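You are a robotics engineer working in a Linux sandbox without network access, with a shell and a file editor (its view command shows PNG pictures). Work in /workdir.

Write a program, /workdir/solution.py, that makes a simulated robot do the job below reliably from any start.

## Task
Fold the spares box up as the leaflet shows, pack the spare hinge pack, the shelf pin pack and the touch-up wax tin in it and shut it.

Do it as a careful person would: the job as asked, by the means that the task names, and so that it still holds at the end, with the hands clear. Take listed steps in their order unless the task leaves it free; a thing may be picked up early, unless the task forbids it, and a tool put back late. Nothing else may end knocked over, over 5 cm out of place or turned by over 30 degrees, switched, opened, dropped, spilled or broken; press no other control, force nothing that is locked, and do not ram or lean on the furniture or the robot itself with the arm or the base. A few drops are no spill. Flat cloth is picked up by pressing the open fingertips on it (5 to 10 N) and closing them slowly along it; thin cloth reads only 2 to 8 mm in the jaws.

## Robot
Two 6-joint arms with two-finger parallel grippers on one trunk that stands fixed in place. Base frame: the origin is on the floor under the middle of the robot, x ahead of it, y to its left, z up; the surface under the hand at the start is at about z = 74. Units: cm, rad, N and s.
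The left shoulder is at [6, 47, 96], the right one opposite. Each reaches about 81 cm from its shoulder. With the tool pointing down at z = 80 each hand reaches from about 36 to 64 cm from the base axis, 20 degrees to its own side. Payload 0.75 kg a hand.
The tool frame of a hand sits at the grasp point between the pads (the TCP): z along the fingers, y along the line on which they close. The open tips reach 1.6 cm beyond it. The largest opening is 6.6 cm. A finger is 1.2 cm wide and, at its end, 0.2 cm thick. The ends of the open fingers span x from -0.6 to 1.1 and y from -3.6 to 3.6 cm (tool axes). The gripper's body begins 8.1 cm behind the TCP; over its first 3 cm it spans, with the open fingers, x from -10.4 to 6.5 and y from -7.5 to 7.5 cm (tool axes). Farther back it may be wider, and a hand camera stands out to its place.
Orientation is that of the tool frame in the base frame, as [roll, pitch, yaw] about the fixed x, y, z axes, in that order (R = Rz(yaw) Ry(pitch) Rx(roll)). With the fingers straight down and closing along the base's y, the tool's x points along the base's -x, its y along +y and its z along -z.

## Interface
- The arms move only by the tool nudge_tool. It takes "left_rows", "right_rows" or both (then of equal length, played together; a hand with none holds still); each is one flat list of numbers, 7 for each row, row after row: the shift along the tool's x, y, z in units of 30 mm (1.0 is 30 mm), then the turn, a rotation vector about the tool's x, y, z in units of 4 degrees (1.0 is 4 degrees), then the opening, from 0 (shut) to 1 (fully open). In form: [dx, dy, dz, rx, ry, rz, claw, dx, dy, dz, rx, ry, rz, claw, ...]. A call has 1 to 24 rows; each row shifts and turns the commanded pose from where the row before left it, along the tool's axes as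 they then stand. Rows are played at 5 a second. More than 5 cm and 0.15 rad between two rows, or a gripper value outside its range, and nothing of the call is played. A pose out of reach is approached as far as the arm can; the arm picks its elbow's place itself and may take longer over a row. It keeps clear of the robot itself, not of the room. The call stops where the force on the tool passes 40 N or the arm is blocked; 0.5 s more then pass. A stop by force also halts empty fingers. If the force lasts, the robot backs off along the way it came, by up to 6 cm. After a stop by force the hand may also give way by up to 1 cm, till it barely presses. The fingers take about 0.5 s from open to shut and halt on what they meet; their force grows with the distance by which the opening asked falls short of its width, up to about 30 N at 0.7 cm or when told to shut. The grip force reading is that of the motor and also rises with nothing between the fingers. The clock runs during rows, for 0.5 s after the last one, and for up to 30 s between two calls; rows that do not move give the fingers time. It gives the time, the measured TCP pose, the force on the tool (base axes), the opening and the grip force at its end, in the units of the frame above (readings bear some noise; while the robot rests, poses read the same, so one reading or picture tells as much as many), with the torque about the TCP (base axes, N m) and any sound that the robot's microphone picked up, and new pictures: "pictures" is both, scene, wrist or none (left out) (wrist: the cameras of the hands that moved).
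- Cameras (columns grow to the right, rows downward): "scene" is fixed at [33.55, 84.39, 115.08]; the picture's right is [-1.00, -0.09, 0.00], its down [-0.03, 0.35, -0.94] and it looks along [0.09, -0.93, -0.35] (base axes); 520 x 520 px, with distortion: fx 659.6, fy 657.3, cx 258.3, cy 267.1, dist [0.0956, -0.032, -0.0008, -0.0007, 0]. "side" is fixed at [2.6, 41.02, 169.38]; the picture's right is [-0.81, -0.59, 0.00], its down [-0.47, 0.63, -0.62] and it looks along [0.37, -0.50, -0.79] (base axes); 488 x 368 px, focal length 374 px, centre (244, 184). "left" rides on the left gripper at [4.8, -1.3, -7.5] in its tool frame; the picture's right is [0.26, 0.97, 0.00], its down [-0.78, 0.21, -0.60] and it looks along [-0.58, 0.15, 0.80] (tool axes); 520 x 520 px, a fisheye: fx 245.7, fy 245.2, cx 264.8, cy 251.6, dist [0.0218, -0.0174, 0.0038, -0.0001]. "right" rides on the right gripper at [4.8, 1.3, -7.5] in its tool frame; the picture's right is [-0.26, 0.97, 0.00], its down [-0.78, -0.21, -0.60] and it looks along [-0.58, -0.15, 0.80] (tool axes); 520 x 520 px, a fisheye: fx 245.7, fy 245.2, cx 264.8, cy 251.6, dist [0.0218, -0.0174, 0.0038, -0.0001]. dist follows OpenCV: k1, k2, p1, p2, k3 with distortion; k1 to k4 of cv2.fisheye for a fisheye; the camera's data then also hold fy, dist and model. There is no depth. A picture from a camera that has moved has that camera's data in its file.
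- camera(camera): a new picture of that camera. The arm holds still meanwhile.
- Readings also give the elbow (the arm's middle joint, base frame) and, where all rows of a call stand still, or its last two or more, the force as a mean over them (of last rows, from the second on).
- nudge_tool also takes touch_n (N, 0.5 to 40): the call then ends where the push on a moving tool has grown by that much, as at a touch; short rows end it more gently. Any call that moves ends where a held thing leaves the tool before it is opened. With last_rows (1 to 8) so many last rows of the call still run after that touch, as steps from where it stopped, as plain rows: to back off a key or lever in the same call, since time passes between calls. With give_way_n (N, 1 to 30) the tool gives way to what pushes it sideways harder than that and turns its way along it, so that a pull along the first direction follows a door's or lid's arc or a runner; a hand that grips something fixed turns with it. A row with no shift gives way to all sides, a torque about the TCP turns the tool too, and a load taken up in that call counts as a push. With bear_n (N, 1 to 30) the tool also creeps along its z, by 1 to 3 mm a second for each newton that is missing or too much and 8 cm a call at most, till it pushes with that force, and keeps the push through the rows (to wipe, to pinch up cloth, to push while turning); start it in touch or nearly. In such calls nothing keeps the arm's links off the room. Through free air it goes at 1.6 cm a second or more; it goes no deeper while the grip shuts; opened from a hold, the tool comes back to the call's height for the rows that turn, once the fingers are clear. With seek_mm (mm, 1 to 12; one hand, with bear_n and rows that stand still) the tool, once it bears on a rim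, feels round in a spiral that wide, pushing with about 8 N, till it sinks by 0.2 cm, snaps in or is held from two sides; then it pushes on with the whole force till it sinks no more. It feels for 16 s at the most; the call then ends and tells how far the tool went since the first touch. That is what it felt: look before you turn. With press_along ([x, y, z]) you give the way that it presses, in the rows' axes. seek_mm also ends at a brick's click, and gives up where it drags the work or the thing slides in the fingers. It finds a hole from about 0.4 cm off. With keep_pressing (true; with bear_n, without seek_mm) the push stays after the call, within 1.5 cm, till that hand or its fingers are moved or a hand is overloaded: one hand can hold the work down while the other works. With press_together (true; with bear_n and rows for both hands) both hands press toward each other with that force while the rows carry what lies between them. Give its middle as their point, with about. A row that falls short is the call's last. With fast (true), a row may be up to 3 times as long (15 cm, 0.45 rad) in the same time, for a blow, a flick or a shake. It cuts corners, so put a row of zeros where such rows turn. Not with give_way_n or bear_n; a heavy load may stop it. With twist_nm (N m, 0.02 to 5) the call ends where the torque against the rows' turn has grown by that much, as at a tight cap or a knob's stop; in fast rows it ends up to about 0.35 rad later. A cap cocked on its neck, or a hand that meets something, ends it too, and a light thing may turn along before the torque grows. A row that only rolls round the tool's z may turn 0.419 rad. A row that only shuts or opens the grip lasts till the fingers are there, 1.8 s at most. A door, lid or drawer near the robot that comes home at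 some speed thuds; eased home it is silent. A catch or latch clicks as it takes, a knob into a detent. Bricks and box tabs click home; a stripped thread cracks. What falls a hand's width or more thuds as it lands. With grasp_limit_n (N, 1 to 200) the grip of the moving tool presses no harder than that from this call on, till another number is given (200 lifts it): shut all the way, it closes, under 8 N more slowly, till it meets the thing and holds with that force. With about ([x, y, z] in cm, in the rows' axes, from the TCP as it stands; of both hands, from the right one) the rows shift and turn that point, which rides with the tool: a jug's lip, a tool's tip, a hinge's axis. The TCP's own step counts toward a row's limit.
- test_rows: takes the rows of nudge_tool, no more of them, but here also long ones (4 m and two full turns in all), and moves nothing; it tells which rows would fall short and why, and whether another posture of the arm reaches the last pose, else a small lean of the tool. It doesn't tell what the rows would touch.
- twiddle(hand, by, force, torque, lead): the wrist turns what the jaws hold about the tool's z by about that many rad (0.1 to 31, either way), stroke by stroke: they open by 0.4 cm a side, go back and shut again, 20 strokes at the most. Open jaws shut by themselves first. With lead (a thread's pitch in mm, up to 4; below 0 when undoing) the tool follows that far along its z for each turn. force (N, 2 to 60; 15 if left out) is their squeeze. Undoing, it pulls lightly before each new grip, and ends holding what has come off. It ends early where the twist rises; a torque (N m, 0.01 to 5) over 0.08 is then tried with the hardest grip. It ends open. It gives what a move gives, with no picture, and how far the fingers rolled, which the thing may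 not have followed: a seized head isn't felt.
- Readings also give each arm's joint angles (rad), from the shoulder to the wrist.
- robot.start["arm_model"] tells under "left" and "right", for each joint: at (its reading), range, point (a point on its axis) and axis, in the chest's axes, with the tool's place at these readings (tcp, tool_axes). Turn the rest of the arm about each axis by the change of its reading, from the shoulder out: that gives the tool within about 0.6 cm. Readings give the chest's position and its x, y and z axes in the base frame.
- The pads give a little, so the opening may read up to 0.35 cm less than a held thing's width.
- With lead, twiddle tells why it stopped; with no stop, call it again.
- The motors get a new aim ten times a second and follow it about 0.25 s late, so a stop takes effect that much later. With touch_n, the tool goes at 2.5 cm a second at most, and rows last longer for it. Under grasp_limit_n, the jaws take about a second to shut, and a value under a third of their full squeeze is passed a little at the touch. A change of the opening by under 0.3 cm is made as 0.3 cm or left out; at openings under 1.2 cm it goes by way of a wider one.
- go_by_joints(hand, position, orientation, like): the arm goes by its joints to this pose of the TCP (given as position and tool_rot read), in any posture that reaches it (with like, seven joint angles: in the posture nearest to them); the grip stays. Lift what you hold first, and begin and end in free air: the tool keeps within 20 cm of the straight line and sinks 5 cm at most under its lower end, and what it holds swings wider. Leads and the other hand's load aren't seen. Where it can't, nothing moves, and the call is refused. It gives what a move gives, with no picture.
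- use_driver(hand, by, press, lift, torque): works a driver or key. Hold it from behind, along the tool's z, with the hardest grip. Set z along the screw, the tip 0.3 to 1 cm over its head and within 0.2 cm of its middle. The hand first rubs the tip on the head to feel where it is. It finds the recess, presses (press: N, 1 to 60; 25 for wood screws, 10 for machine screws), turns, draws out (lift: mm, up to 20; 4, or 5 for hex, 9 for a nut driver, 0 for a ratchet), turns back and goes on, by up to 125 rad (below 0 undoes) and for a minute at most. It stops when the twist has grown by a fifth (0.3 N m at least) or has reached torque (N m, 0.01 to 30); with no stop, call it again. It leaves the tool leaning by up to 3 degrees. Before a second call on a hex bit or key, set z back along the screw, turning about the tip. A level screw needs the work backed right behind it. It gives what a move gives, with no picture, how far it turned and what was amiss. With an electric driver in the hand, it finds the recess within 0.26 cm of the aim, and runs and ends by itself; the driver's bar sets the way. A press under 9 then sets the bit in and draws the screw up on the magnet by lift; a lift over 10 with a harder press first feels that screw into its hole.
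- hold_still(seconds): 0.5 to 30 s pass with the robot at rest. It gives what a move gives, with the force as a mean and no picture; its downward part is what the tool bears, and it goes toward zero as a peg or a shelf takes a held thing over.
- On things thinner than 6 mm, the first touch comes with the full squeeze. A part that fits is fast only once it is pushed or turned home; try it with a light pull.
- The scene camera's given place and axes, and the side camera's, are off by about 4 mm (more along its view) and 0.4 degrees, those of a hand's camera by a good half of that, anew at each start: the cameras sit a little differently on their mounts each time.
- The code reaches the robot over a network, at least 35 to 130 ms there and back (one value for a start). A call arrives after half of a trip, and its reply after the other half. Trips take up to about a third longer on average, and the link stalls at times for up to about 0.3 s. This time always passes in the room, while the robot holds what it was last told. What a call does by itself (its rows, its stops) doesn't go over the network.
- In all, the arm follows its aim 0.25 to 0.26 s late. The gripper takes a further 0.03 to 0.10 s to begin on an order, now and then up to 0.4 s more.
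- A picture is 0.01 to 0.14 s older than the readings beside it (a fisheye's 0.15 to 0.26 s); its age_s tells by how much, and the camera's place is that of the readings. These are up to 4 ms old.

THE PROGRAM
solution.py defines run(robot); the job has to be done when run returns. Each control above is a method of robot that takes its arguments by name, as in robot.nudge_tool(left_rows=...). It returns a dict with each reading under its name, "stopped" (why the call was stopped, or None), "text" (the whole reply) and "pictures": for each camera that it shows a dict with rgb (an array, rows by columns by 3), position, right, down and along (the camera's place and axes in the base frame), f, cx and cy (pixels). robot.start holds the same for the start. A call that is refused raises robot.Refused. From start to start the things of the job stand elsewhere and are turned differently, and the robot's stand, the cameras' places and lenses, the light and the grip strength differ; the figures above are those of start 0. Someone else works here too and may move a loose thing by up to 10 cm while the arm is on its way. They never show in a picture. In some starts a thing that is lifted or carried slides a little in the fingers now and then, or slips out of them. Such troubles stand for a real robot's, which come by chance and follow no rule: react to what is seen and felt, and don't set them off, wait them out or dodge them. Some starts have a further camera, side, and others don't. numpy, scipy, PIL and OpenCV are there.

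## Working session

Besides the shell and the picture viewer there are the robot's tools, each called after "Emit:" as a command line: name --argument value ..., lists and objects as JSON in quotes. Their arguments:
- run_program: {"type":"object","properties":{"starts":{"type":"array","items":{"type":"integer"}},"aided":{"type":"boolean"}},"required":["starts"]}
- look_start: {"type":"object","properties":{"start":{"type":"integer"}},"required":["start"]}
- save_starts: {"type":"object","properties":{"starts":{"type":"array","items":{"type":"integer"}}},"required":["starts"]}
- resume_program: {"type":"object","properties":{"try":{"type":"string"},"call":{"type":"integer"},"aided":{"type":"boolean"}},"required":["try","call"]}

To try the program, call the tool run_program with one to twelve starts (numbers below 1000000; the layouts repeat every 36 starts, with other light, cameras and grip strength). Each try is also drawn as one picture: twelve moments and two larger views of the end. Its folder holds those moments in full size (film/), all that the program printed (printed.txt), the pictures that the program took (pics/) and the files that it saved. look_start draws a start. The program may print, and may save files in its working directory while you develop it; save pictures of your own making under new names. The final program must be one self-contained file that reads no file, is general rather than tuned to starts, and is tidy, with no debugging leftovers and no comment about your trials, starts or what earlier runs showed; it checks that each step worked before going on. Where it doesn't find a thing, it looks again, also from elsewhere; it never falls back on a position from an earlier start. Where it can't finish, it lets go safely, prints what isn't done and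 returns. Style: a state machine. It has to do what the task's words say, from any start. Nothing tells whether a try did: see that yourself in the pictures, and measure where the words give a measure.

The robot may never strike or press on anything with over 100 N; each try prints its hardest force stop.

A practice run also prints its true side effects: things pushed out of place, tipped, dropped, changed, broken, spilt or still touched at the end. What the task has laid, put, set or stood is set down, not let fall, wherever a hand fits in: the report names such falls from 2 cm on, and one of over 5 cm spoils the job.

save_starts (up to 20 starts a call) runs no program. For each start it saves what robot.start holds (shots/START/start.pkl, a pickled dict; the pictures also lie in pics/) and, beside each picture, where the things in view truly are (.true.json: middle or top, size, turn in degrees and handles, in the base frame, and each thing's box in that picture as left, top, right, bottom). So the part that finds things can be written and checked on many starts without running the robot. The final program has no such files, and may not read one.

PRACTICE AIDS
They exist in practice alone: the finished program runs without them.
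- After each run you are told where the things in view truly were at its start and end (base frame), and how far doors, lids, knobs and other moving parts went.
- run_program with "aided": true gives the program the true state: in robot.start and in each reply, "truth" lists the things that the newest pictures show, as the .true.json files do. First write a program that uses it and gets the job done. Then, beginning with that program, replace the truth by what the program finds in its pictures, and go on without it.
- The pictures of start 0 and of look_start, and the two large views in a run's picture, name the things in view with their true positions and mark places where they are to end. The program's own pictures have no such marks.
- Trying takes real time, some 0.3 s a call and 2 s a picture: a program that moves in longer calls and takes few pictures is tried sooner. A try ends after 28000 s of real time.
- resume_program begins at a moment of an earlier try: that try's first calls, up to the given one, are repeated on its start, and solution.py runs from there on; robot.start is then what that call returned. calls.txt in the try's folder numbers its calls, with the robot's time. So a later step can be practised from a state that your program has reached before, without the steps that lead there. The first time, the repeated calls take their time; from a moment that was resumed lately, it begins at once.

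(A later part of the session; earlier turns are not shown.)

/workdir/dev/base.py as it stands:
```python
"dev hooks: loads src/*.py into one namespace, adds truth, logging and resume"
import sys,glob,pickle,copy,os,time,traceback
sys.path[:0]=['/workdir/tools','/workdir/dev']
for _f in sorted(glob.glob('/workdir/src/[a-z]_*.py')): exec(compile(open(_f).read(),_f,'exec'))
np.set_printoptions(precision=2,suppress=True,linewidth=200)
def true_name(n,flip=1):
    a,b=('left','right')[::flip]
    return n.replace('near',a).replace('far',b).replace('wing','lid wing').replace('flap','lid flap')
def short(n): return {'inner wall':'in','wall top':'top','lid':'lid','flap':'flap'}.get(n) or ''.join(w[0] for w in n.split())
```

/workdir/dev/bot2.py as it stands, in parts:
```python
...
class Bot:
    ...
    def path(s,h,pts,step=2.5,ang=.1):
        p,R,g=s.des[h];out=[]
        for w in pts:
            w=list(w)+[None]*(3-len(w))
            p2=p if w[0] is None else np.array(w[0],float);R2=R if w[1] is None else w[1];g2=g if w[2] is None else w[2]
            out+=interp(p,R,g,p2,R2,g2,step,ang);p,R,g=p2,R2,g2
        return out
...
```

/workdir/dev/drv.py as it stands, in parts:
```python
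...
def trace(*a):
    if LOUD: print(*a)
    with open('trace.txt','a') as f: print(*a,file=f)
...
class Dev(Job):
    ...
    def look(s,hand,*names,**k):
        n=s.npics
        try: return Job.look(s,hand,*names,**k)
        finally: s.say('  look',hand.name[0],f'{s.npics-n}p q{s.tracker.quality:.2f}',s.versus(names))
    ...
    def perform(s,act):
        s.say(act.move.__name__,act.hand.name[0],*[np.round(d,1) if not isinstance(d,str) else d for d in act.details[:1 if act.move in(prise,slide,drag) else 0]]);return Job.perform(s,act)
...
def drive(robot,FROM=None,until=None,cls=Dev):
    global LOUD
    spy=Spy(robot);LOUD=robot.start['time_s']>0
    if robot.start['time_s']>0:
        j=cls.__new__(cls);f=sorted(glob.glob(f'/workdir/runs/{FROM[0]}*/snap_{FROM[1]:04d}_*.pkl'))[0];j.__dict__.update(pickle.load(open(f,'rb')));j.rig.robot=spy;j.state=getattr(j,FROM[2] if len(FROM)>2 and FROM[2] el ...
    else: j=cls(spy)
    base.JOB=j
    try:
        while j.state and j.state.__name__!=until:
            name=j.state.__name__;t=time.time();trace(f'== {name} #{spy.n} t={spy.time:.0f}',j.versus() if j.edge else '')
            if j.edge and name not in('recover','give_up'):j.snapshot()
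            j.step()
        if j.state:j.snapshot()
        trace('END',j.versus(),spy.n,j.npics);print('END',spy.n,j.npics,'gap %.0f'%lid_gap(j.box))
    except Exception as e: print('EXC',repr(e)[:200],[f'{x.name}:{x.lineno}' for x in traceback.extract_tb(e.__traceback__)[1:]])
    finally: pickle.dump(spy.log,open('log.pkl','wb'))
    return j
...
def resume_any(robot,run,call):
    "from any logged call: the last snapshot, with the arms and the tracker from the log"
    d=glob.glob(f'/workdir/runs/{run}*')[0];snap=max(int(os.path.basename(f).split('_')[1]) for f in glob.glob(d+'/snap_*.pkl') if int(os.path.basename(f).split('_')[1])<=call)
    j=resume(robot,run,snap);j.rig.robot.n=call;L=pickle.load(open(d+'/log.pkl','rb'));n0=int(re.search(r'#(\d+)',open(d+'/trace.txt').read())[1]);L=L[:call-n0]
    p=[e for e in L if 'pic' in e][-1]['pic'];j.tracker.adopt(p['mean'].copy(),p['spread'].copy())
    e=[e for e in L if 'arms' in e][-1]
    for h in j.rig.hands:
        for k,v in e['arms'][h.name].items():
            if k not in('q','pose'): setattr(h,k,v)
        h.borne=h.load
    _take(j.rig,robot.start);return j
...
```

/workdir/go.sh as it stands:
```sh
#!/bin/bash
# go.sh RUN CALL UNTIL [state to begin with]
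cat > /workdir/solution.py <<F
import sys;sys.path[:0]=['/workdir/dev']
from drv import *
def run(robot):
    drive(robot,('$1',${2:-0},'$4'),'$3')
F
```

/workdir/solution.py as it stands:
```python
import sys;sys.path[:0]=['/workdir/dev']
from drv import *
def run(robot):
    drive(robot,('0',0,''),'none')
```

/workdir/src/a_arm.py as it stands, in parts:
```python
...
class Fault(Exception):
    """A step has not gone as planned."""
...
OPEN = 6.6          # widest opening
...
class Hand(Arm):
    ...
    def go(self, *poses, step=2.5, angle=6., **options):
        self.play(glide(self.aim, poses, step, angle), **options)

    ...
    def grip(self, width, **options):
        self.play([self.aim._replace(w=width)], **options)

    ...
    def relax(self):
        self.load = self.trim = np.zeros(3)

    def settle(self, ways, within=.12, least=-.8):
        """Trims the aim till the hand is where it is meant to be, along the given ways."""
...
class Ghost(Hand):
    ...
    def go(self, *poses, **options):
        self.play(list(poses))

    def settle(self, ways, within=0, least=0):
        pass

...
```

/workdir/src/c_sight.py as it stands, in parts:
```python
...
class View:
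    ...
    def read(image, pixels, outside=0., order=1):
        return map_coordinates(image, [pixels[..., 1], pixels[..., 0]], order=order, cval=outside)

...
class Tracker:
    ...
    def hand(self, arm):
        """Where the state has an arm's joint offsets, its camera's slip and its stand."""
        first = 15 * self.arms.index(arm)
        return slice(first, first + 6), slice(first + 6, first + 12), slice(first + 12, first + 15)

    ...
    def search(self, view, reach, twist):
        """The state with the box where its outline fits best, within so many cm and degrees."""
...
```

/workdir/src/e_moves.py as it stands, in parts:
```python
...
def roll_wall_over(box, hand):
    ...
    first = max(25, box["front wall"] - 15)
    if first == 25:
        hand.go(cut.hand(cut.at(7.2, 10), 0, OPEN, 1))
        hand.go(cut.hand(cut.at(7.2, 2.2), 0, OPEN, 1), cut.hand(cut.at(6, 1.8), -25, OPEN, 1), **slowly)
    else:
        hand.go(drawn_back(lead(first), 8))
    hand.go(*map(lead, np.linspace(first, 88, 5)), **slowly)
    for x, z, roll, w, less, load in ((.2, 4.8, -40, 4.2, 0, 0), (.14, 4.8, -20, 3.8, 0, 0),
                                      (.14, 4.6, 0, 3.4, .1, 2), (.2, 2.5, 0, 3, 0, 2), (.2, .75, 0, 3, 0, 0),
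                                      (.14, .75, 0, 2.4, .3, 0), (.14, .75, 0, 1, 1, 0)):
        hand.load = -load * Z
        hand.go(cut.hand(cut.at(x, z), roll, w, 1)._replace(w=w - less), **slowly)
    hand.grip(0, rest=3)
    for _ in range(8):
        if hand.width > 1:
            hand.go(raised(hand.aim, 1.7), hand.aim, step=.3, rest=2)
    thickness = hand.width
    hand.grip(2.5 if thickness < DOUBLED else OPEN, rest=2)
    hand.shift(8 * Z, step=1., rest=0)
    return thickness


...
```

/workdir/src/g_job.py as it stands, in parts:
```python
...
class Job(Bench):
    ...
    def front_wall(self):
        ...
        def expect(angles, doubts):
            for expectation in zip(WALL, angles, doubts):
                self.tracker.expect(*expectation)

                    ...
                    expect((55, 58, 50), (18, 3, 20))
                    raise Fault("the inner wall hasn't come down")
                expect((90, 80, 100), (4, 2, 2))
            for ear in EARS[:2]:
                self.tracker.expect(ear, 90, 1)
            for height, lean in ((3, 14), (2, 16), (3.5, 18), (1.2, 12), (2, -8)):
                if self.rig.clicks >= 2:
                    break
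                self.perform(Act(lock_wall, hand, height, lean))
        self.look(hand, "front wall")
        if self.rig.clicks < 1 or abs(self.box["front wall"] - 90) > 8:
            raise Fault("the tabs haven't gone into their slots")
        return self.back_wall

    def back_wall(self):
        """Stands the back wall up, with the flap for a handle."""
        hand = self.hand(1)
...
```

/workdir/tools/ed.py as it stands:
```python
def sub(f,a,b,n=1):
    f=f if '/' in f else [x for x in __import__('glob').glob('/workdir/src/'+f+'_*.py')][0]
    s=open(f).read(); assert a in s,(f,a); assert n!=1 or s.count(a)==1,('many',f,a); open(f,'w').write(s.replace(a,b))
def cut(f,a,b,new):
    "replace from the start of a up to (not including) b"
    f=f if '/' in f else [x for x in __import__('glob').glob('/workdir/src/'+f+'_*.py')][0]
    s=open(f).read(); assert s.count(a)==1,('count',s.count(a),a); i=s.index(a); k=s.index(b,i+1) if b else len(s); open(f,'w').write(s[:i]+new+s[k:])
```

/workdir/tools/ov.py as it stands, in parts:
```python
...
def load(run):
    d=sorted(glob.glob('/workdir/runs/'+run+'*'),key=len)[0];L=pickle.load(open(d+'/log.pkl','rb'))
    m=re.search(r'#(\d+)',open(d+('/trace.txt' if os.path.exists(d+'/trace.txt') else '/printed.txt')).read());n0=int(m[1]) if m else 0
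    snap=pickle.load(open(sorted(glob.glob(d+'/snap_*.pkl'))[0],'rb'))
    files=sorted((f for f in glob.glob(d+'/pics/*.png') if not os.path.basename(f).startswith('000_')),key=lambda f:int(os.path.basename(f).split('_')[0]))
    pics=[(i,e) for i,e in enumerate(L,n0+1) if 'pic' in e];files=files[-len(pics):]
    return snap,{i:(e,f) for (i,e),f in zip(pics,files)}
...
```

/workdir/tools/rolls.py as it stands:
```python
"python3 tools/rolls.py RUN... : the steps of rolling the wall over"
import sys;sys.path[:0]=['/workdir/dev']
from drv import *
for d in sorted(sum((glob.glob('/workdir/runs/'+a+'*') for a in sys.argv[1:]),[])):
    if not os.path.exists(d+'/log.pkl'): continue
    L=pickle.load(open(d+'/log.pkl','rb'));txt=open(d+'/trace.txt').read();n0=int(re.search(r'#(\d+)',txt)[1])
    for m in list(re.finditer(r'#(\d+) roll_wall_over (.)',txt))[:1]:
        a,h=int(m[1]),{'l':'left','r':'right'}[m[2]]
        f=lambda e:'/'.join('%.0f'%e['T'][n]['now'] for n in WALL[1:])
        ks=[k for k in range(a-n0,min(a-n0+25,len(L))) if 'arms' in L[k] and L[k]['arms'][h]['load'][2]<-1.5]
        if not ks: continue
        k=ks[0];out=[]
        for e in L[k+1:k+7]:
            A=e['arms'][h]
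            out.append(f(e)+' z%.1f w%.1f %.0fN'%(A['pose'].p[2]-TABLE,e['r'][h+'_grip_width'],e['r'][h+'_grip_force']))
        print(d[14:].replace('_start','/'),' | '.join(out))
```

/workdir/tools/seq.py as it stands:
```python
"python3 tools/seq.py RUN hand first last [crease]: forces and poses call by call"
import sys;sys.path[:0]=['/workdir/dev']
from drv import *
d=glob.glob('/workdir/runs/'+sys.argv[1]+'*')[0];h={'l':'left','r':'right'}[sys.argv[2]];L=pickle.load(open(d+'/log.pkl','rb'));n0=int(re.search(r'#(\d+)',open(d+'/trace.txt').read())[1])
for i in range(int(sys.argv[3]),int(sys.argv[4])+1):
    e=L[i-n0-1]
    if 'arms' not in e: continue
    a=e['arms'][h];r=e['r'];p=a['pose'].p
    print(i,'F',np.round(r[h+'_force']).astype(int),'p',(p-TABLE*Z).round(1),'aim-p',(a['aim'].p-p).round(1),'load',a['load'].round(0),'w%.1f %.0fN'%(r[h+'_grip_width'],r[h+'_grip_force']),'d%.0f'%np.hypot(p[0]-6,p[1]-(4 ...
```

```bash
cd /workdir; sed -n 200,524p src/f_bench.py
```

```text
        rim = box.rim()[0][np.isin(SHAPE.panel, [0, *map(NAMES.index, names)])]
        target = (2 * rim[-len(rim) // 3:].mean(0) + box.origin) / 3 if names else box.at(0, 0, 3)
        for hand in [hand] + [self.other(hand)] * (not self.holders):
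            self.park(self.other(hand))
            for distance in (23, 33):
                options = [(self.tracker.worth(self.views[hand].imagined(pose), names) - .5 * way, pose)
                           for pose, way in self.vantages(hand, target, distance, (0, 20, 40))]
                options.sort(key=lambda option: -option[0])
                for view in self.tour(hand, [pose for _, pose in options], 2):
                    if self.tracker.see(view, 13) and self.knows(names):
                        return view
        raise Fault("can't make out the " + (" and the ".join(names) or "box"))

    def perform(self, act):
        """Goes to where a move begins, makes sure of the box's place from there, and makes it."""
        self.park(self.other(act.hand))
        self.travel(act.hand, act.poses(self.box)[0])
        if not self.tracker.see(self.picture(act.hand)):
            self.look(act.hand, here=False)
        if self.hand_slack(act, self.box)[0] < -1.4 or not self.feasible([act], self.box, .02):
            raise Fault("the box has been moved")
        self.travel(act.hand, act.poses(self.box)[0])
        box = self.box
        self.tracker.loosen(.25 if self.holders else .5, {})
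        try:
            return act.move(box, act.hand, *act.details)
        except Fault:
            self.tracker.loosen(1, dict.fromkeys(act.creases(), 20))
            raise

    @contextmanager
    def holding(self, act):
        """One hand holds the box down meanwhile."""
        self.perform(act)
        self.holders.add(act.hand)
        yield
        lifted = act.hand.aim._replace(p=act.hand.aim.p + 9 * Z)
        if self.clearance(act.hand, [act.hand.aim, lifted]) < 1:
            self.park(self.other(act.hand))
        let_go(act.hand)
        self.holders.remove(act.hand)

    # ------------------------------------------------------------------ finding room

    def traces(self, acts, box, stops=()):
        """The points that the hands and the box pass."""
        return np.vstack([hand_points(sample(act.poses(box))) for act in acts]
                         + [place.cloud()[::2] for place in (box, *stops)])

    def box_slack(self, boxes, shifts=STILL):
        """For each shift of them, how many cm of room and table these boxes have to spare."""
        card = np.vstack([box.cloud()[::2] for box in boxes])
        feet = np.array([box.at(u, v) for box in boxes for u in (-7, 7) for v in (-8, 14)])
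        return np.min([solid.gap(card, shifts) - .4 for solid in self.solids] + [self.edge.gap(feet, shifts) - 1], 0)

    def hand_slack(self, act, box, shifts=STILL):
        """For each shift of the box, how many cm of room and reach the hand has to spare in an act."""
        hand, ghost = act.hand, act.rehearse(box)
        points = hand_points(sample(ghost.poses))
        tips = np.array([pose.p for pose in ghost.poses]) - hand.shoulder + shifts[:, None]
        wrists = tips - hand.hand * np.array([pose.R[:, 2] for pose in ghost.poses])
        return np.min([*(solid.gap(points, shifts) - 1.1 for solid in self.solids),
                       self.edge.gap(points[points[:, 2] < TABLE + .7], shifts) - 1,
                       REACH - np.linalg.norm(wrists, axis=2).max(1),
                       (np.linalg.norm(tips[..., :2], axis=2).min(1) - CRAMPED) / 4,
                       leeway(hand, sample(ghost.pushes), shifts) - .7], 0)

    def slack(self, acts, box, shifts=STILL):
        return np.min([self.box_slack([box], shifts), *(self.hand_slack(act, box, shifts) for act in acts)], 0)

    def feasible(self, acts, box, margin=.08):
        """Whether the joints' ranges allow these acts, with a margin (rad)."""
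        for act in acts:
            angles = [act.hand.inverse(pose, margin) for pose in act.poses(box)]
            if any(q is None or q[4] < .12 + margin for q in angles) or np.abs(np.diff(angles, axis=0)).max() > 4:
                return False
        return True

    def in_the_way(self, acts, box, stops=()):
        points = self.traces(acts, box, stops)
        return {item for item in self.loose if item.solid().gap(points)[0] < 1.2}

    def carriers(self, place):
        """The acts that might take the box to a place."""
        box = self.box
        walls = [name for name in WALL_GRIPS if 75 < box[name] < 105]
        if "front wall" in walls:
            walls = ["front wall"]
        for along, lean, end, name in itertools.product((0, 5), (0, 20), (-1, 1), walls):
            u, v, cameras = WALL_GRIPS[name]
            for camera in cameras:
                yield Act(slide, self.hand(end), place, u - along * (not u), v + end * along * (not v), camera, lean)
        if box["front wall"] < 15 and place[2] == box.place[2]:
            for v, lean in ((6, 12), (6, 28), (0, 20), (12, 20), (-6, 20), (18, 20)):
                for end in (-1, 1):
                    yield Act(drag, self.hand(end), place, end, v, lean)

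    def carrier(self, place, stops):
        """The act that has the most room for taking the box to a place, and how many cm it lacks."""
        box, best = self.box, (None, 1.1)
        squeeze = max(0, min(0, self.box_slack([box])[0]) - self.box_slack(stops)[0])
        for act in self.carriers(place):
            lack = max(squeeze, -self.hand_slack(act, box)[0])
            if lack < best[1] and self.feasible([act], box):
                best = act, lack
            if best[1] < .2:
                break
        return best

    def plan(self, acts, bother=2):
        """The cheapest way to get room for these acts: where to take the box and what to put aside.

        The more `bother` it is to move the box, the less room will do.
        """
        box = self.box
        best = Plan(np.inf, None, set())
        spare = self.slack(acts, box)[0]
        if spare > -.8 - bother / 120 and self.feasible(acts, box):
            blocking = self.in_the_way(acts, box)
            best = Plan(8 * len(blocking) + 40 * max(0, -spare), None, blocking)
            if best.cost == 0:
                return best
        turnable = any(75 < box[name] < 105 for name in WALL_GRIPS)
        home = HOME * (1, box.flip, 1)
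        shifts = np.array([(x, y, 0) for x in np.arange(27, 52, .75) for y in np.arange(-28, 22, 2.)]) - home
        options = []
        for yaw in [box.place[2], *range(-36, 37, 4)] if turnable else box.place[2:]:
            turned = box.moved(home + (0, 0, yaw))
            places, spare = turned.place + shifts, self.slack(acts, turned, shifts)
            points = self.traces(acts, turned)
            costs = (bother + 4 * np.maximum(0, 1.5 - spare) + 40 * np.maximum(0, -spare)
                     + sum(8 * (item.solid().gap(points, shifts) < 2) for item in self.loose)
                     + .1 * np.linalg.norm((places - box.place) * (1, 1, .3), axis=1)
                     + .15 * np.linalg.norm((places - home) * (1, 1, .5), axis=1))
            options += [(cost, place) for cost, place, fits in zip(costs, places, spare > -.8) if fits]
        options.sort(key=lambda option: option[0])
        unturned = [(cost, place) for cost, place in options[120:] if place[2] == box.place[2]]
        for cost, place in options[:120:2] + unturned[:20:2]:
            if cost < best.cost and self.feasible(acts, box.moved(place)):
                stops = waypoints(box, place)[::-3]
                carrier, lack = self.carrier(place, stops)
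                if carrier:
                    there = self.in_the_way(acts, box.moved(place))
                    underway = self.in_the_way([carrier], box, stops)
                    best = min(best, Plan(cost + 10 * lack + 8 * len(underway - there), carrier, there | underway),
                               key=lambda plan: plan.cost)
        return best

    def arrange(self, *acts, then=()):
        """Makes room for these acts, and for those that follow if it can, by moving the box and the items."""
        if not acts:
            return
        for bother in (2, 2, 8, 20, 40, 60):
            plan = self.plan(acts + then, bother)
            if then and plan.cost > 40:
                plan = min(plan, self.plan(acts, bother), key=lambda option: option.cost)
            if plan.cost == np.inf:
                raise Fault("no room to work")
            for item in plan.in_the_way:
                self.put_aside(item)
            if not plan.carrier:
                return
            self.perform(plan.carrier)
            self.tracker.mean[PLACE] = plan.carrier.details[0]
            self.tracker.forget(PLACE, [2, 2, 6])
            self.look(plan.carrier.hand)
        raise Fault("the box won't go where there is room")

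    # ------------------------------------------------------------------ the loose things

    def sweep_table(self, hand):
        """Pictures of the table from high up: the middle, the back, the front and the hand's own end."""
        side = np.sign(hand.shoulder[1])
        self.park(self.other(hand))
        for eye, target in (((33, 8, 114), (39, 0)), ((35, 12, 114), (58, 0)), ((33, 14, 112), (24, 4)),
                            ((34, 38, 114), (37, 42)), ((38, 38, 114), (62, 38))):
            self.travel(hand, peering(np.array(eye) * (1, side, 1), (target[0], target[1] * side, TABLE), -X))
            yield self.picture(hand)

    def sight(self, item, view, within=.15):
        """Whether the picture shows the item well enough to grasp it."""
        self.tracker.place_camera(view)
        item.error = np.inf
        item.spot(view)
        return item.error < within

    def locate(self, item):
        """Finds an item: where it was last seen, else all over the table."""
        for within in (.15, .25, .35):
            if item.centre is not None:
                hand = self.nearest(item)
                self.park(self.other(hand))
                for distance in (24, 34):
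                    options = sorted(self.vantages(hand, item.centre, distance, (0, 20, 38)),
                                     key=lambda option: option[1] + 5 * option[0].R[2, 2])
                    before = item.centre
                    views = self.tour(hand, [pose for pose, _ in options], 2)
                    if any(self.sight(item, view, within) for view in views):
                        return
                if item.error < np.inf and np.linalg.norm(item.centre - before) > 3:
                    continue
            item.error = np.inf
            for hand in self.rig.hands:
                for view in self.sweep_table(hand):
                    item.spot(view)
        raise Fault("can't find the " + item.name)

    def nearest(self, item):
        return min(self.rig.hands, key=lambda hand: np.linalg.norm(hand.shoulder - item.centre))

    def grasps(self, item, hand):
        """The most upright poses in which the hand can take the item across its width, the best first."""
        others = [other.solid() for other in self.loose if other is not item]
        card = cKDTree(self.box.cloud())
        yaws = item.yaw + np.arange(0, 360, 30 if item.round else 180)
        for lean, roll in sorted(itertools.product(range(0, 41, 8), (0, 6, 12)), key=lambda t: t[0] + 2.5 * t[1]):
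            centre = item.centre + (max(.6, item.lying[2] - 2.2) + .6 * sin(lean) + 2.3 * sin(roll)) * Z
            found = []
            for yaw, ahead, aside in itertools.product(yaws, {lean, -lean}, {roll, -roll}):
                along, across, _ = spin(Z, yaw).T
                pose = Pose(centre, axes(along * sin(ahead) + across * sin(aside) - Z * cos(lean), along), OPEN)
                points, q = hand_points([pose]), hand.inverse(pose)
                if (q is not None and abs(q[5]) < 2.8 and self.clearance(hand, [pose]) > 0
                        and np.linalg.norm(pose.p - hand.hand * pose.R[:, 2] - hand.shoulder) < REACH + .5):
                    room = min(card.query(points)[0].min() - .5, *(s.gap(points)[0] for s in others), 1)
                    found.append((abs(q[5]) - 4 * room, pose))
            if found:
                return [pose for _, pose in sorted(found, key=lambda option: option[0])]
        raise Fault("can't reach the " + item.name)

    def approach(self, item, hand):
        """Brings the hand right above an item, looks at it from there and gives the pose for grasping it."""
        for _ in range(4):
            self.park(self.other(hand))
            aimed, before = self.grasps(item, hand)[0], item.centre
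            self.travel(hand, drawn_back(aimed, 9))
            if not self.sight(item, self.picture(hand)):
                self.locate(item)
            if np.linalg.norm(item.centre - before) < 1.5:
                self.park(self.other(hand))
                self.travel(hand, drawn_back(aimed, 9))
                return min(self.grasps(item, hand), key=lambda pose: strides(pose, aimed, 1, 1))
        raise Fault(f"the {item.name} won't keep still")

    def pick(self, item, hand):
        """Takes hold of an item, after a last look with the fingers about to pass it."""
        doubted = None
        for _ in range(4):
            grasp = self.approach(item, hand)
            hand.go(drawn_back(grasp, item.lying[2] + 1))
            hand.settle(grasp.R[:, :2].T, .2)
            view = self.picture(hand)
            self.tracker.place_camera(view)
            if item.stays(view) or doubted is not None and np.linalg.norm(item.centre - doubted) < .7:
                break
            doubted = item.centre
            hand.go(drawn_back(grasp, 9))
        else:
            raise Fault(f"the {item.name} won't keep still")
        hand.go(grasp, step=.8)
        if hand.pose.p[2] > grasp.p[2] + 1:
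            raise Fault("a finger has landed on the " + item.name)
        hand.grip(0, rest=4, grasp_limit_n=20)
        hand.relax()
        if not -.8 < hand.width - item.lying[1] < .5:
            raise Fault("missed the " + item.name)

    def carry(self, item, hand, goal):
        """Carries the held item low over the table and sets it down with the hand at `goal`.

        The grip is eased for the last of the way, so that an item that has slid down can slide back.
        """
        start, width = hand.aim, hand.width
        cargo = (item.points() - start.p) @ start.R
        path = self.route(hand, goal, item, cargo)
        try:
            hand.play(path + glide(path[-1], [goal._replace(p=goal.p + SLIDE * Z)], 1.2), carrying=True)
            hand.settle((X, Y), .2)
            hand.grip(0, rest=3, grasp_limit_n=5)
            hand.go(goal, step=.3, carrying=True)
        finally:
            shift = goal.R @ start.R.T
            item.centre = (hand.pose.p + shift @ (item.centre - start.p)) * (1, 1, 0) + TABLE * Z
            item.yaw += np.degrees(turn_of(shift)[2])
        if hand.width < width - 1:
            raise Fault("lost the " + item.name)
        hand.grip(min(OPEN, width + 1), rest=3)
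        hand.relax()
        hand.shift(-8 * goal.R[:, 2], step=1.2, rest=0)

    @contextmanager
    def in_hand(self, item, hand):
        """Picks an item up, and puts it back if it can't be set down as planned."""
        self.pick(item, hand)
        origin = hand.aim
        try:
            yield
        except Fault:
            if hand.squeeze > 3 and hand.width > item.lying[1] - 1:
                self.carry(item, hand, origin)
            raise

    def put_aside(self, item):
        """Sets an item down on bare table, out of the way of the box and within easy reach."""
        self.locate(item)
        hand = self.nearest(item)
        with self.in_hand(item, hand):
            self.carry(item, hand, self.free_spot(item, hand))

    def free_spot(self, item, hand):
        start = hand.aim
        taken = cKDTree(np.vstack([self.box.cloud(), *(o.points() for o in self.loose if o is not item)]))
        ring = np.array([(7 * cos(a), 7 * sin(a), 0) for a in range(0, 360, 30)])
        spots = [np.array([x, y * np.sign(hand.shoulder[1]), TABLE])
                 for x in range(30, 56, 3) for y in range(24, 60, 3)]
        spots = [spot for spot in spots if (self.bare.query(spot + ring)[0] < 1).mean() > .85
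                 and taken.query(spot)[0] > 9.5 and all(solid.gap(spot + ring + 6 * Z)[0] > 3 for solid in self.solids)]
        spots.sort(key=lambda spot: .15 * np.linalg.norm(spot - item.centre) - min(abs(spot[1]), 50))
        along = unit(start.R[:, 0] * (1, 1, 0))
        level = axes(start.R[:, 2] - np.cross(Z, along) * (np.cross(Z, along) @ start.R[:, 2]), along)
        for spot in spots:
            goal = Pose(spot + (start.p - item.centre), level, 0)
            if hand.inverse(goal) is not None and self.clearance(hand, [goal]) > 0:
                return goal
        raise Fault("nowhere to put the " + item.name)
```

```bash
cd /workdir; cat > tools/locks.py <<'E'
"python3 tools/locks.py RUN... : the lock_wall acts"
import sys;sys.path[:0]=['/workdir/dev']
from drv import *
for d in sorted(sum((glob.glob('/workdir/runs/'+a+'*') for a in sys.argv[1:]),[])):
    if not os.path.exists(d+'/log.pkl'): continue
    L=pickle.load(open(d+'/log.pkl','rb'));txt=open(d+'/trace.txt').read();n0=int(re.search(r'#(\d+)',txt)[1])
    f=lambda e:'/'.join('%.0f'%e['T'][n]['now'] for n in WALL) if 'T' in e else '?'
    out=[]
    for m in list(re.finditer(r'#(\d+) (roll_wall_over|lock_wall) (.)',txt)):
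        a=int(m[1])-n0
        nxt=[int(x)-n0 for x in re.findall(r'#(\d+)',txt[m.end():]) if int(x)-n0>a]
        b=nxt[0] if nxt else len(L)-1
        cl=sum(e['r'].get('text','').count('click') for e in L[a:b+1] if 'r' in e and isinstance(e['r'],dict))
        out.append('%s>%s c%d'%(m[2][:4],f(L[min(b,len(L)-1)]),cl))
    print(d[14:].replace('_start','/'),' '.join(out))
E
python3 tools/locks.py 092 098 105 084 2>&1 | tail -40
```

```text
084/37 roll>90/70/109 c0 lock>90/80/99 c2
084/43 roll>24/61/16 c0
084/47 
084/55 roll>90/70/109 c0 lock>90/80/99 c2
084/62 roll>90/81/98 c2
084/69 roll>90/70/109 c0 lock>90/80/100 c2
092/49 roll>22/61/16 c0 lock>90/80/99 c2
092/51 roll>24/61/16 c0 lock>90/79/100 c2
092/54 roll>90/70/109 c0 lock>90/79/100 c2
092/59 roll>24/61/16 c0 lock>90/79/100 c2
092/60 roll>90/70/109 c0 lock>90/83/96 c2
098/100 roll>24/62/13 c0 lock>90/80/99 c2
098/101 roll>90/70/108 c0 lock>90/80/99 c2
098/102 roll>90/81/98 c2
098/103 roll>20/62/19 c0 lock>90/80/99 c2
098/104 roll>24/61/14 c0 lock>90/80/99 c2
098/105 roll>90/81/98 c2
098/106 roll>90/31/132 c0 roll>52/44/76 c0 roll>52/44/76 c0 roll>52/44/76 c0 roll>52/44/76 c0
098/107 roll>21/62/18 c0 lock>90/81/98 c2
098/96 roll>90/81/98 c2
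098/97 roll>20/66/15 c0
098/98 roll>25/62/15 c0 lock>90/80/100 c2
098/99 roll>90/70/108 c0 lock>90/81/98 c2
105/108 roll>22/62/16 c0
105/109 roll>26/65/7 c0
105/110 roll>90/70/109 c0 lock>90/83/96 c2
105/111 roll>25/59/13 c0 lock>52/54/63 c0 lock>52/54/63 c0 roll>90/70/109 c0 lock>90/79/100 c2
105/112 roll>90/70/109 c0 lock>90/79/100 c2
105/113 roll>20/63/15 c0 lock>90/81/98 c2
105/114 roll>90/80/99 c2
105/115 roll>90/70/109 c0 lock>90/80/100 c2
105/116 roll>90/70/109 c0 lock>90/79/100 c2
105/117 roll>90/80/99 c2
105/118 roll>90/81/98 c2
105/119 roll>21/62/17 c0 lock>90/80/99 c2
```

```bash
cd /workdir; grep -n DOUBLED src/*.py; python3 tools/rolls.py 105 | cut -c1-200; grep -n "roll_wall\|lock_wall\|break_wall\|front_wall" runs/105_start111/trace.txt | head -20; ls runs/105_start111/snap*
```

```text
src/e_moves.py:7:DOUBLED = 1.7       # the front wall and the inner wall count as folded together under this thickness
src/e_moves.py:231:    hand.grip(2.5 if thickness < DOUBLED else OPEN, rest=2)
src/g_job.py:240:                if not .5 < self.perform(roll) < DOUBLED:
105/108 98/46 z2.6 w3.1 2N | 98/58 z0.8 w3.1 1N | 95/65 z0.8 w2.5 20N | 75/96 z0.9 w1.6 26N | 75/106 z0.9 w0.8 26N | 81/98 z0.8 w2.5 0N
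105/109 98/43 z2.9 w3.1 1N | 98/58 z1.1 w3.1 1N | 95/65 z1.1 w2.4 20N | 86/79 z1.2 w2.0 27N | 78/91 z1.2 w1.7 25N | 75/106 z1.2 w0.9 20N
105/110 98/48 z2.5 w2.9 2N | 98/59 z0.9 w2.9 2N | 91/72 z0.9 w2.4 26N | 70/104 z0.9 w1.3 26N | 71/109 z1.0 w0.8 20N | 70/109 z0.9 w2.5 0N
105/111 98/44 z2.9 w3.0 1N | 97/57 z1.2 w3.0 1N | 96/64 z1.1 w2.5 13N | 85/80 z1.1 w2.0 18N | 82/84 z1.1 w1.9 20N | 71/104 z1.2 w1.3 21N
105/112 88/59 z2.5 w3.0 1N | 94/62 z0.9 w3.0 1N | 91/72 z0.8 w2.4 13N | 70/108 z1.0 w1.0 25N | 71/110 z1.0 w0.8 21N | 70/109 z1.0 w2.5 0N
105/113 98/52 z2.3 w2.8 2N | 97/61 z0.4 w2.8 1N | 86/78 z0.4 w2.3 12N | 70/110 z0.4 w0.8 30N | 70/110 z0.4 w0.8 30N | 70/109 z0.4 w2.5 0N
105/114 92/55 z2.4 w3.1 0N | 95/62 z0.7 w3.1 1N | 88/76 z0.5 w2.3 13N | 71/109 z0.6 w0.8 25N | 71/109 z0.6 w0.8 24N | 80/99 z0.6 w2.5 0N
105/115 97/48 z2.7 w3.0 1N | 97/61 z0.7 w3.0 1N | 90/72 z0.6 w2.4 16N | 71/110 z0.8 w0.8 31N | 71/110 z0.8 w0.8 30N | 70/109 z0.8 w2.5 0N
105/116 92/57 z2.5 w2.8 2N | 94/62 z0.7 w3.1 1N | 85/80 z0.6 w2.2 10N | 70/110 z0.6 w0.8 26N | 70/110 z0.7 w0.8 27N | 70/109 z0.6 w2.5 0N
105/117 97/44 z2.8 w3.1 2N | 98/58 z1.2 w2.9 2N | 96/65 z1.0 w2.4 15N | 80/88 z1.1 w1.8 24N | 75/96 z1.2 w1.6 18N | 80/100 z1.1 w0.9 14N
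105/118 98/50 z2.5 w2.8 2N | 98/60 z0.8 w2.9 2N | 93/68 z0.7 w2.5 28N | 73/100 z0.7 w1.4 27N | 72/108 z0.8 w0.8 28N | 81/98 z0.9 w2.5 0N
105/119 97/49 z2.5 w3.0 2N | 97/59 z0.8 w3.0 2N | 88/75 z0.6 w2.4 15N | 71/109 z0.7 w0.8 16N | 71/109 z0.6 w0.8 17N | 70/109 z0.5 w2.5 0N
47:== front_wall #462 t=970 top=0/14 in=27/12? ns=90/90 nfe=85/83 nbe=86/86 fs=89/88? ffe=89/87 fbe=87/87 @38.0,-3.8,0 e-0.1,-0.1,0
49:#472 lift_front_wall r
51:#485 break_wall_top r
53:#501 roll_wall_over r
55:#524 lock_wall r
56:#534 lock_wall r
58:#543 FAULT stopped in row 7 (right hand): the force on the tool passed its limit at 62 N (the readings are from after the stop); the commanded pose is now the me ['front_wall:249', 'perform:44', 'perform:225', 'lock_wall:240', 'go:263', 'play:260', 'play:375']
61:== front_wall #553 t=1138 fw=50/52? top=78/55? in=44/64 ns=91/90 nfe=90/87 nbe=85/86 fs=90/89 ffe=90/91 fbe=85/87 @38.2,-4.1,-0 e0.2,-0.1,-0
63:#560 roll_wall_over r
64:#575 lock_wall r
runs/105_start111/snap_0079_sides.pkl
runs/105_start111/snap_0284_crease_inner_wall.pkl
runs/105_start111/snap_0317_ears.pkl
runs/105_start111/snap_0462_front_wall.pkl
runs/105_start111/snap_0553_front_wall.pkl
runs/105_start111/snap_0594_back_wall.pkl
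runs/105_start111/snap_0638_lid_flaps.pkl
runs/105_start111/snap_0804_pack.pkl
runs/105_start111/snap_0884_lift_lid.pkl
runs/105_start111/snap_0913_shut.pkl
runs/105_start111/snap_0934_tuck.pkl
runs/105_start111/snap_0960_check.pkl
```

```bash
cd /workdir; python3 tools/seq.py 105_start111 r 501 534 "front wall" "wall top" "inner wall" 2>&1 | cut -c1-170 | head -40
```

```text
502 F [ 8 11 -4] p [ 35.2 -14.5  10.2] aim-p [0.  0.2 0.1] load [0. 0. 0.] w6.5 0N d44 25 59 13 
503 F [10  9 -4] p [ 38.1 -16.6  10. ] aim-p [-0.   0.3 -0. ] load [0. 0. 0.] w6.5 0N d44 25 59 13 
504 F [ 9  9 -3] p [ 38.1 -16.6  10. ] aim-p [-0.   0.3 -0. ] load [0. 0. 0.] w6.5 0N d44 25 59 13 
506 F [ 2  3 -4] p [38.5 -6.4 17.3] aim-p [0.1 0.  0.2] load [0. 0. 0.] w6.5 0N d52 25 59 13 
507 F [ 2  3 -4] p [38.5 -6.4 17.4] aim-p [0.1 0.  0.1] load [0. 0. 0.] w6.5 0N d52 25 59 13 
509 F [0 0 4] p [ 38.3 -16.4   9.9] aim-p [-0.2  0.1  0.1] load [0. 0. 0.] w6.5 0N d45 25 59 13 
510 F [1 1 3] p [ 38.3 -16.4   9.9] aim-p [-0.1  0.1  0.1] load [0. 0. 0.] w6.5 0N d44 25 59 13 
511 F [ 9  6 -7] p [ 38.  -15.6   3.3] aim-p [ 0.2  0.2 -0.1] load [0. 0. 0.] w6.5 0N d45 25 59 13 
512 F [-8 -9  5] p [ 38.3 -11.    6.6] aim-p [-0.1  0.8  0.4] load [0. 0. 0.] w6.6 1N d48 77 59 13 
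513 F [1 0 4] p [ 38.4 -11.5   6.1] aim-p [-0.2  0.4  0.1] load [0. 0. 0.] w4.2 0N d48 83 58 13 
514 F [-8 -7  3] p [ 38.3 -11.1   5.6] aim-p [-0.1  0.3 -0.2] load [0. 0. 0.] w3.9 0N d48 85 71 15 
515 F [-7 -8  5] p [ 38.3 -11.    4.8] aim-p [-0.1  0.1 -0.2] load [-0. -0. -2.] w3.4 1N d48 89 88 20 
516 F [3 4 9] p [ 38.3 -11.2   2.9] aim-p [-0.1  0.  -0.4] load [-0. -0. -2.] w3.0 1N d48 88 98 44 
517 F [0 2 7] p [ 38.2 -11.1   1.2] aim-p [-0.  -0.  -0.5] load [0. 0. 0.] w3.0 1N d48 89 97 57 
518 F [10 12  0] p [ 38.2 -11.4   1.1] aim-p [ 0.  -0.  -0.4] load [0. 0. 0.] w2.5 13N d48 89 96 64 
519 F [10 13  0] p [ 38.1 -11.6   1.1] aim-p [ 0.1 -0.5 -0.4] load [0. 0. 0.] w2.0 18N d48 89 85 80 
520 F [10 13  0] p [ 38.1 -11.7   1.1] aim-p [ 0.1 -0.4 -0.4] load [0. 0. 0.] w1.9 20N d48 89 82 84 
521 F [-2 -1 16] p [ 37.9 -12.1   1.2] aim-p [ 0.3 -0.  -0.4] load [0. 0. 0.] w1.3 21N d47 90 71 104 
522 F [-1  0 14] p [ 37.8 -12.3   1.1] aim-p [ 0.4  0.2 -0.4] load [0. 0. 0.] w0.8 21N d47 90 72 109 
523 F [-3 -4  3] p [ 37.8 -12.4   0.6] aim-p [0.4 0.4 0.1] load [0. 0. 0.] w2.5 0N d47 90 70 108 
524 F [ 1  3 -8] p [ 38.3 -12.1   8.8] aim-p [-0.1  0.  -0.1] load [0. 0. 0.] w2.5 0N d48 90 70 108 
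525 F [ 2  1 -6] p [ 38.3 -12.1   9.2] aim-p [-0.1  0.  -0.2] load [0. 0. 0.] w5.0 0N d48 90 70 108 
526 F [ 1  1 -6] p [ 38.3 -12.1   9.3] aim-p [-0.1 -0.  -0.3] load [0. 0. 0.] w5.0 0N d48 90 70 108 
528 F [ 9 11 -3] p [ 38.1 -12.3   9.1] aim-p [ 0.   0.1 -0.1] load [0. 0. 0.] w5.0 0N d47 90 70 108 
529 F [1 2 5] p [ 38.  -12.3   3.2] aim-p [ 0.1  0.2 -0.2] load [0. 0. 0.] w5.0 0N d47 90 70 108 
530 F [-4 -1  5] p [ 38.  -12.3   3. ] aim-p [ 0.1  0.1 -0. ] load [0. 0. 0.] w0.9 23N d47 90 69 109 
531 F [ -9 -13   2] p [ 38.1 -12.3   3. ] aim-p [ 0.   0.2 -0. ] load [0. 0. 0.] w1.2 23N d47 90 70 110 
532 F [12 12 -7] p [ 38.2 -12.2   3. ] aim-p [0.  0.1 0. ] load [0. 0. 0.] w0.8 23N d47 90 62 118 
533 F [-1 -2 -1] p [ 38.2 -12.2   3. ] aim-p [0.  0.1 0. ] load [0. 0. 0.] w3.0 1N d47 88 64 92 
534 F [ 1  2 -6] p [ 38.2 -12.3  10. ] aim-p [ 0.   0.2 -0. ] load [0. 0. 0.] w3.0 0N d47 52 54 63 
```

```bash
cd /workdir; cat > /tmp/e.py <<'E'
from ed import *
sub('g','''                self.perform(Act(lock_wall, hand, height, lean))
''','''                self.perform(Act(lock_wall, hand, height, lean))
                if not self.rig.clicks:
                    expect((72, 64, 80), (20, 10, 22))
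                    self.look(hand, "front wall", here=False)
                    if self.box["front wall"] < 75:
                        raise Fault("the front wall has sprung open")
                    expect((90, 80, 100), (4, 2, 2))
''')
sub('e','''                                      (.14, 4.6, 0, 3.4, .1, 2), (.2, 2.5, 0, 3, 0, 2), (.2, .75, 0, 3, 0, 0),
                                      (.14, .75, 0, 2.4, .3, 0), (.14, .75, 0, 1, 1, 0)):
        hand.load = -load * Z
        hand.go(cut.hand(cut.at(x, z), roll, w, 1)._replace(w=w - less), **slowly)
    hand.grip(0, rest=3)
''','''                                      (.14, 4.6, 0, 3.4, .1, 2), (.2, 2.5, 0, 3, 0, 2), (.2, .75, 0, 3, 0, 0)):
        hand.load = -load * Z
        hand.go(cut.hand(cut.at(x, z), roll, w, 1)._replace(w=w - less), **slowly)
    hand.settle(Z, .2, -.4)
    for w, less in ((2.4, .3), (1, 1)):
        hand.go(cut.hand(cut.at(.14, .75), 0, w, 1)._replace(w=w - less), **slowly)
    hand.grip(0, rest=3)
''')
sub('e','''    hand.grip(2.5 if thickness < DOUBLED else OPEN, rest=2)
''','''    hand.grip(2.5 if thickness < DOUBLED else OPEN, rest=2)
    hand.relax()
''')
E
PYTHONPATH=tools python3 /tmp/e.py; sed -n '/^class Rig/,$p' src/a_arm.py; sed -n '/def reckoned/,/def /p' src/a_arm.py; grep -n "trim" src/*.py
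```

```text
class Rig:
    """Plays paths on the robot and keeps the arms' readings."""

    def __init__(self, robot):
        self.robot, self.reading = robot, robot.start
        self.hands = [Hand(self, name) for name in ("left", "right")]
        self.clicks = 0

    def call(self, control, **arguments):
        try:
            reply = getattr(self.robot, control)(**arguments)
        except self.robot.Refused as refusal:
            raise Fault(str(refusal)) from refusal
        self.take(reply)
        return reply

    def take(self, reply):
        self.reading = reply
        for hand in self.hands:
            hand.read(reply)
        self.clicks += "".join(re.findall("heard:.*", reply["text"])).count("click")

    def play(self, paths, rest=1, carrying=False, **options):
        """Plays a path for each of one or both arms, then `rest` rows at their ends.

        Card that slides out of the jaws ends a call; unless `carrying`, the paths then go on.
        """
        arms, length = list(paths), max(map(len, paths.values())) + rest
        aims = subdivide([[arm.aim] + path + path[-1:] * (length - len(path))
                          for arm, path in paths.items()], 3, 6.7)
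        for arm, path in zip(arms, aims):
            for pose in path:
                arm.solve(pose)
        tracks = subdivide([[arm.command] + arm.commands(path) for arm, path in zip(arms, aims)]
                           + [[arm.aim] + path for arm, path in zip(arms, aims)], 4.6, 8.3)
        commands, aims = dict(zip(arms, tracks)), dict(zip(arms, tracks[len(arms):]))
        first = 0
        while first < len(tracks[0]):
            end = min(first + 24, len(tracks[0]))
            rows = {arm.name + "_rows": arm.rows(commands[arm][first:end]) for arm in arms}
            reply = self.call("nudge_tool", **rows, **options)
            for arm in arms:
                arm.command, arm.aim = commands[arm][end - 1], aims[arm][end - 1]
            trouble = reply["stopped"] or "out of reach" in reply["text"] and "a hand fell short"
            if trouble:
                slid = re.search(r"row (\d+).*left the tool", trouble)
                for arm in paths:
                    arm.command = arm.reported._replace(w=arm.aim.w)
                if slid and not carrying:
                    end = first + int(slid[1]) - 1
                else:
                    for arm in paths:
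                        arm.aim = arm.pose._replace(w=arm.aim.w)
                        arm.load = arm.borne = arm.trim = np.zeros(3)
                    raise Fault(trouble)
            first = end
    def reckoned(self, pose):
        """Where the robot takes the hand to be at a pose; it always allows for open jaws."""
        q = self.inverse(pose)
        if q is None:
            return pose._replace(w=OPEN)
        tip, R = self.forward(q - self.offset)[:2]
        return Pose(tip - self.stand, R, OPEN)

    def sag(self, q, force):
src/a_arm.py:124:        self.trim = np.zeros(3)         # added to the aim where the hand has been found to lag
src/a_arm.py:207:        angles = [self.solve(pose._replace(p=pose.p + self.trim)) for pose in path]
src/a_arm.py:277:        self.load = self.trim = np.zeros(3)
src/a_arm.py:286:            self.trim = self.trim + lag @ ways
src/a_arm.py:374:                        arm.load = arm.borne = arm.trim = np.zeros(3)
```

```bash
cd /workdir; ./go.sh 105_start111 462 back_wall; ls runs/105_start109/snap*front* runs/105_start117/snap*front*
```

```text
runs/105_start109/snap_0533_front_wall.pkl
runs/105_start117/snap_0427_front_wall.pkl
```

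Emit:
resume_program --try "105_start111" --call 462 --aided true

```text
start 111: the program ran to its end; ended at 1107 s after 69 calls; force stops 0; side effects: none; picture: runs/106_start111/film.png
truly, at the start (base frame, cm): spares box middle [50.4, -1.0, 74.1], turned 5.0 degrees; spare hinge pack middle [38.2, -29.8, 75.2], turned -70.0 degrees; spares box inside top [50.4, -0.8, 74.3], turned 5.0 degrees; shelf pin pack middle [32.3, -16.8, 75.1], turned 3.0 degrees; touch-up wax tin middle [31.9, 44.7, 75.2], turned -160.0 degrees; spares box left front ear middle [39.2, -13.3, 74.1], turned to -0.0 degrees (shut 90.0, open 0.0); spares box left side middle [38.2, -2.1, 74.1], turned to 0.0 degrees (shut 90.0, open 0.0); spares box front wall middle [51.4, -12.3, 74.1], turned to -0.0 degrees (shut 90.0, open 0.0); spares box wall top middle [51.7, -15.3, 74.1], turned to -0.0 degrees (shut 90.0, open 0.0); spares box left back ear middle [37.2, 9.1, 74.1], turned to 0.0 degrees (shut 90.0, open 0.0); spares box inner wall middle [51.9, -18.2, 74.1], turned to -0.0 degrees (shut 90.0, open 0.0); spares box left lid wing middle [37.3, 20.4, 74.1], turned to 0.0 degrees (shut 90.0, open 0.0); spares box back wall middle [49.5, 10.3, 74.1], turned to -0.0 degrees (shut 90.0, open 0.0); spares box lid middle [48.5, 21.0, 74.1], turned to 0.0 degrees (shut 90.0, open 0.0); spares box right front ear middle [63.7, -11.1, 74.1], turned to -0.0 degrees (shut 90.0, open 0.0); spares box right side middle [62.7, 0.1, 74.1], turned to 0.0 degrees (shut 90.0, open 0.0)
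truly, at the end (base frame, cm): spares box middle [37.9, -4.0, 74.1], turned -1.0 degrees; spare hinge pack middle [44.7, -42.1, 75.2], turned -70.0 degrees; spares box inside top [37.9, -3.9, 74.3], turned -1.0 degrees; shelf pin pack middle [29.3, -42.3, 75.1], turned 4.0 degrees; touch-up wax tin middle [31.9, 44.7, 75.2], turned -160.0 degrees; spares box left side middle [28.2, -3.9, 76.8], turned to 90.3 degrees (shut 90.0, open 0.0); spares box left back ear middle [31.3, 4.6, 76.8], turned to 86.3 degrees (shut 90.0, open 0.0); spares box left front ear middle [31.0, -12.3, 76.8], turned to 89.6 degrees (shut 90.0, open 0.0); spares box wall top middle [37.7, -12.4, 79.5], turned to 80.4 degrees (shut 90.0, open 0.0); spares box back wall middle [38.0, 7.3, 74.1], turned to 0.0 degrees (shut 90.0, open 0.0); spares box inner wall middle [37.7, -12.0, 77.0], turned to 98.7 degrees (shut 90.0, open 0.0); spares box front wall middle [37.7, -12.7, 76.8], turned to 89.6 degrees (shut 90.0, open 0.0); spares box right back ear middle [44.7, 4.3, 76.8], turned to 87.2 degrees (shut 90.0, open 0.0); spares box right side middle [47.5, -4.2, 76.8], turned to 90.1 degrees (shut 90.0, open 0.0); spares box right front ear middle [44.4, -12.5, 76.8], turned to 89.6 degrees (shut 90.0, open 0.0); spares box left lid wing middle [27.0, 18.6, 74.2], turned to 0.0 degrees (shut 90.0, open 0.0)
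truly, parts that move: spares box left front ear turns from 90 (shut) to 0 (open) degrees: -0 at the start, -44.5 to 140.1 on the way, 89.6 at the end; spares box left side turns from 90 (shut) to 0 (open) degrees: 0 at the start, 0 to 150.8 on the way, 90.3 at the end; spares box front wall turns from 90 (shut) to 0 (open) degrees: -0 at the start, -0.4 to 90.2 on the way, 89.6 at the end; spares box wall top turns from 90 (shut) to 0 (open) degrees: -0 at the start, -0 to 101.2 on the way, 80.4 at the end; spares box left back ear turns from 90 (shut) to 0 (open) degrees: 0 at the start, -44.5 to 145 on the way, 86.3 at the end; spares box inner wall turns from 90 (shut) to 0 (open) degrees: -0 at the start, -0 to 108.8 on the way, 98.7 at the end; spares box left lid wing turns from 90 (shut) to 0 (open) degrees: 0 at the start, 0 to 0.1 on the way, 0 at the end; spares box back wall turns from 90 (shut) to 0 (open) degrees: -0 at the start, -0.6 to 0.3 on the way, 0 at the end
== front_wall #462 t=970 top=0/14 ns=90/90 nfe=85/83 nbe=86/86 ffe=89/87 fbe=87/87 @38.0,-3.8,0 e-0.1,-0.1,0
#462 press l
#472 lift_front_wall r
#485   look r 1p q0.71 fw=35/33 top=4/18 in=25/13 @38.2,-3.8,-0 e0.1,0.2,-0
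#485 break_wall_top r
#500   look r 2p q0.79 fw=24/26 in=15/13 @38.3,-3.8,-0 e0.2,0.2,-0
#500 roll_wall_over r
#506   look r 1p q0.77  @38.3,-3.8,-0 e0.2,0.2,-0
#531   look r 2p q0.78 fw=90/90 @38.2,-3.8,-1 e0.3,0.2,0
END fw=90/90 top=80/80 in=100/99 ns=88/90 nfe=90/90 nbe=87/86 fs=88/90 ffe=90/90 fbe=88/87 @38.2,-3.8,-1 e0.3,0.2,0 531 82
END 531 82 gap 179
```

```bash
cd /workdir; python3 tools/seq.py 106_start111 r 512 531 "front wall" "wall top" "inner wall" 2>&1 | cut -c1-170 | head -20;  ./go.sh 105_start109 533 back_wall
```

```text
512 F [-6 -7  3] p [ 38.4 -11.1   5.6] aim-p [-0.1  0.3 -0.1] load [0. 0. 0.] w3.9 0N d48 86 71 15 
513 F [-8 -9  4] p [ 38.5 -10.9   4.7] aim-p [-0.2  0.  -0.1] load [-0. -0. -2.] w3.4 1N d49 89 89 20 
514 F [1 2 8] p [ 38.5 -11.    2.9] aim-p [-0.2 -0.2 -0.4] load [-0. -0. -2.] w3.1 1N d49 90 98 40 
515 F [1 2 8] p [ 38.5 -11.    1.3] aim-p [-0.2 -0.1 -0.6] load [0. 0. 0.] w3.0 1N d49 90 98 55 
516 F [0 2 7] p [ 38.4 -11.1   0.7] aim-p [-0.1 -0.   0. ] load [0. 0. 0.] w3.0 1N d48 90 98 58 
517 F [ 8  9 -4] p [ 38.4 -11.2   0.8] aim-p [-0.1 -0.1 -0. ] load [0. 0. 0.] w2.5 13N d48 89 94 66 
518 F [10 13 -4] p [ 38.3 -11.6   0.8] aim-p [ 0.  -0.5 -0.1] load [0. 0. 0.] w2.0 20N d48 89 81 86 
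519 F [ 8 10 -6] p [ 38.3 -11.7   0.8] aim-p [-0.  -0.4 -0. ] load [0. 0. 0.] w1.8 16N d48 89 77 92 
520 F [-6 -5 16] p [ 38.  -12.2   0.8] aim-p [ 0.2  0.1 -0.1] load [0. 0. 0.] w0.8 20N d47 90 71 109 
521 F [-4 -4  7] p [ 38.  -12.3   0.3] aim-p [0.3 0.2 0.5] load [0. 0. 0.] w2.5 0N d47 90 80 99 
522 F [ 1  2 -7] p [ 38.4 -12.2   8.9] aim-p [-0.1  0.1 -0.1] load [0. 0. 0.] w2.5 0N d48 90 80 99 
523 F [8 3 0] p [ 30.2 -40.1  22.2] aim-p [-0.2  0.1 -0.2] load [0. 0. 0.] w6.6 0N d25 90 80 99 
524 F [8 3 0] p [ 30.2 -40.   22.2] aim-p [-0.2  0.  -0.2] load [0. 0. 0.] w6.6 0N d25 90 80 99 
525 F [6 2 0] p [ 30.1 -40.1  22.1] aim-p [-0.1  0.1 -0.1] load [0. 0. 0.] w6.6 0N d25 90 80 99 
526 F [ 7  2 -1] p [ 30.1 -40.1  22.1] aim-p [-0.1  0.1 -0.1] load [0. 0. 0.] w6.6 0N d25 90 80 99 
528 F [ 6  2 -1] p [ 30.  -40.1  22.1] aim-p [-0.   0.1 -0.1] load [0. 0. 0.] w6.6 0N d25 90 80 99 
529 F [ -4 -14   2] p [30.2 -0.6 11.1] aim-p [0.1 0.1 0. ] load [0. 0. 0.] w6.6 0N d52 90 80 99 
530 F [ -4 -14   2] p [30.2 -0.5 11.1] aim-p [0.1 0.  0.1] load [0. 0. 0.] w6.6 0N d52 90 80 99 
```

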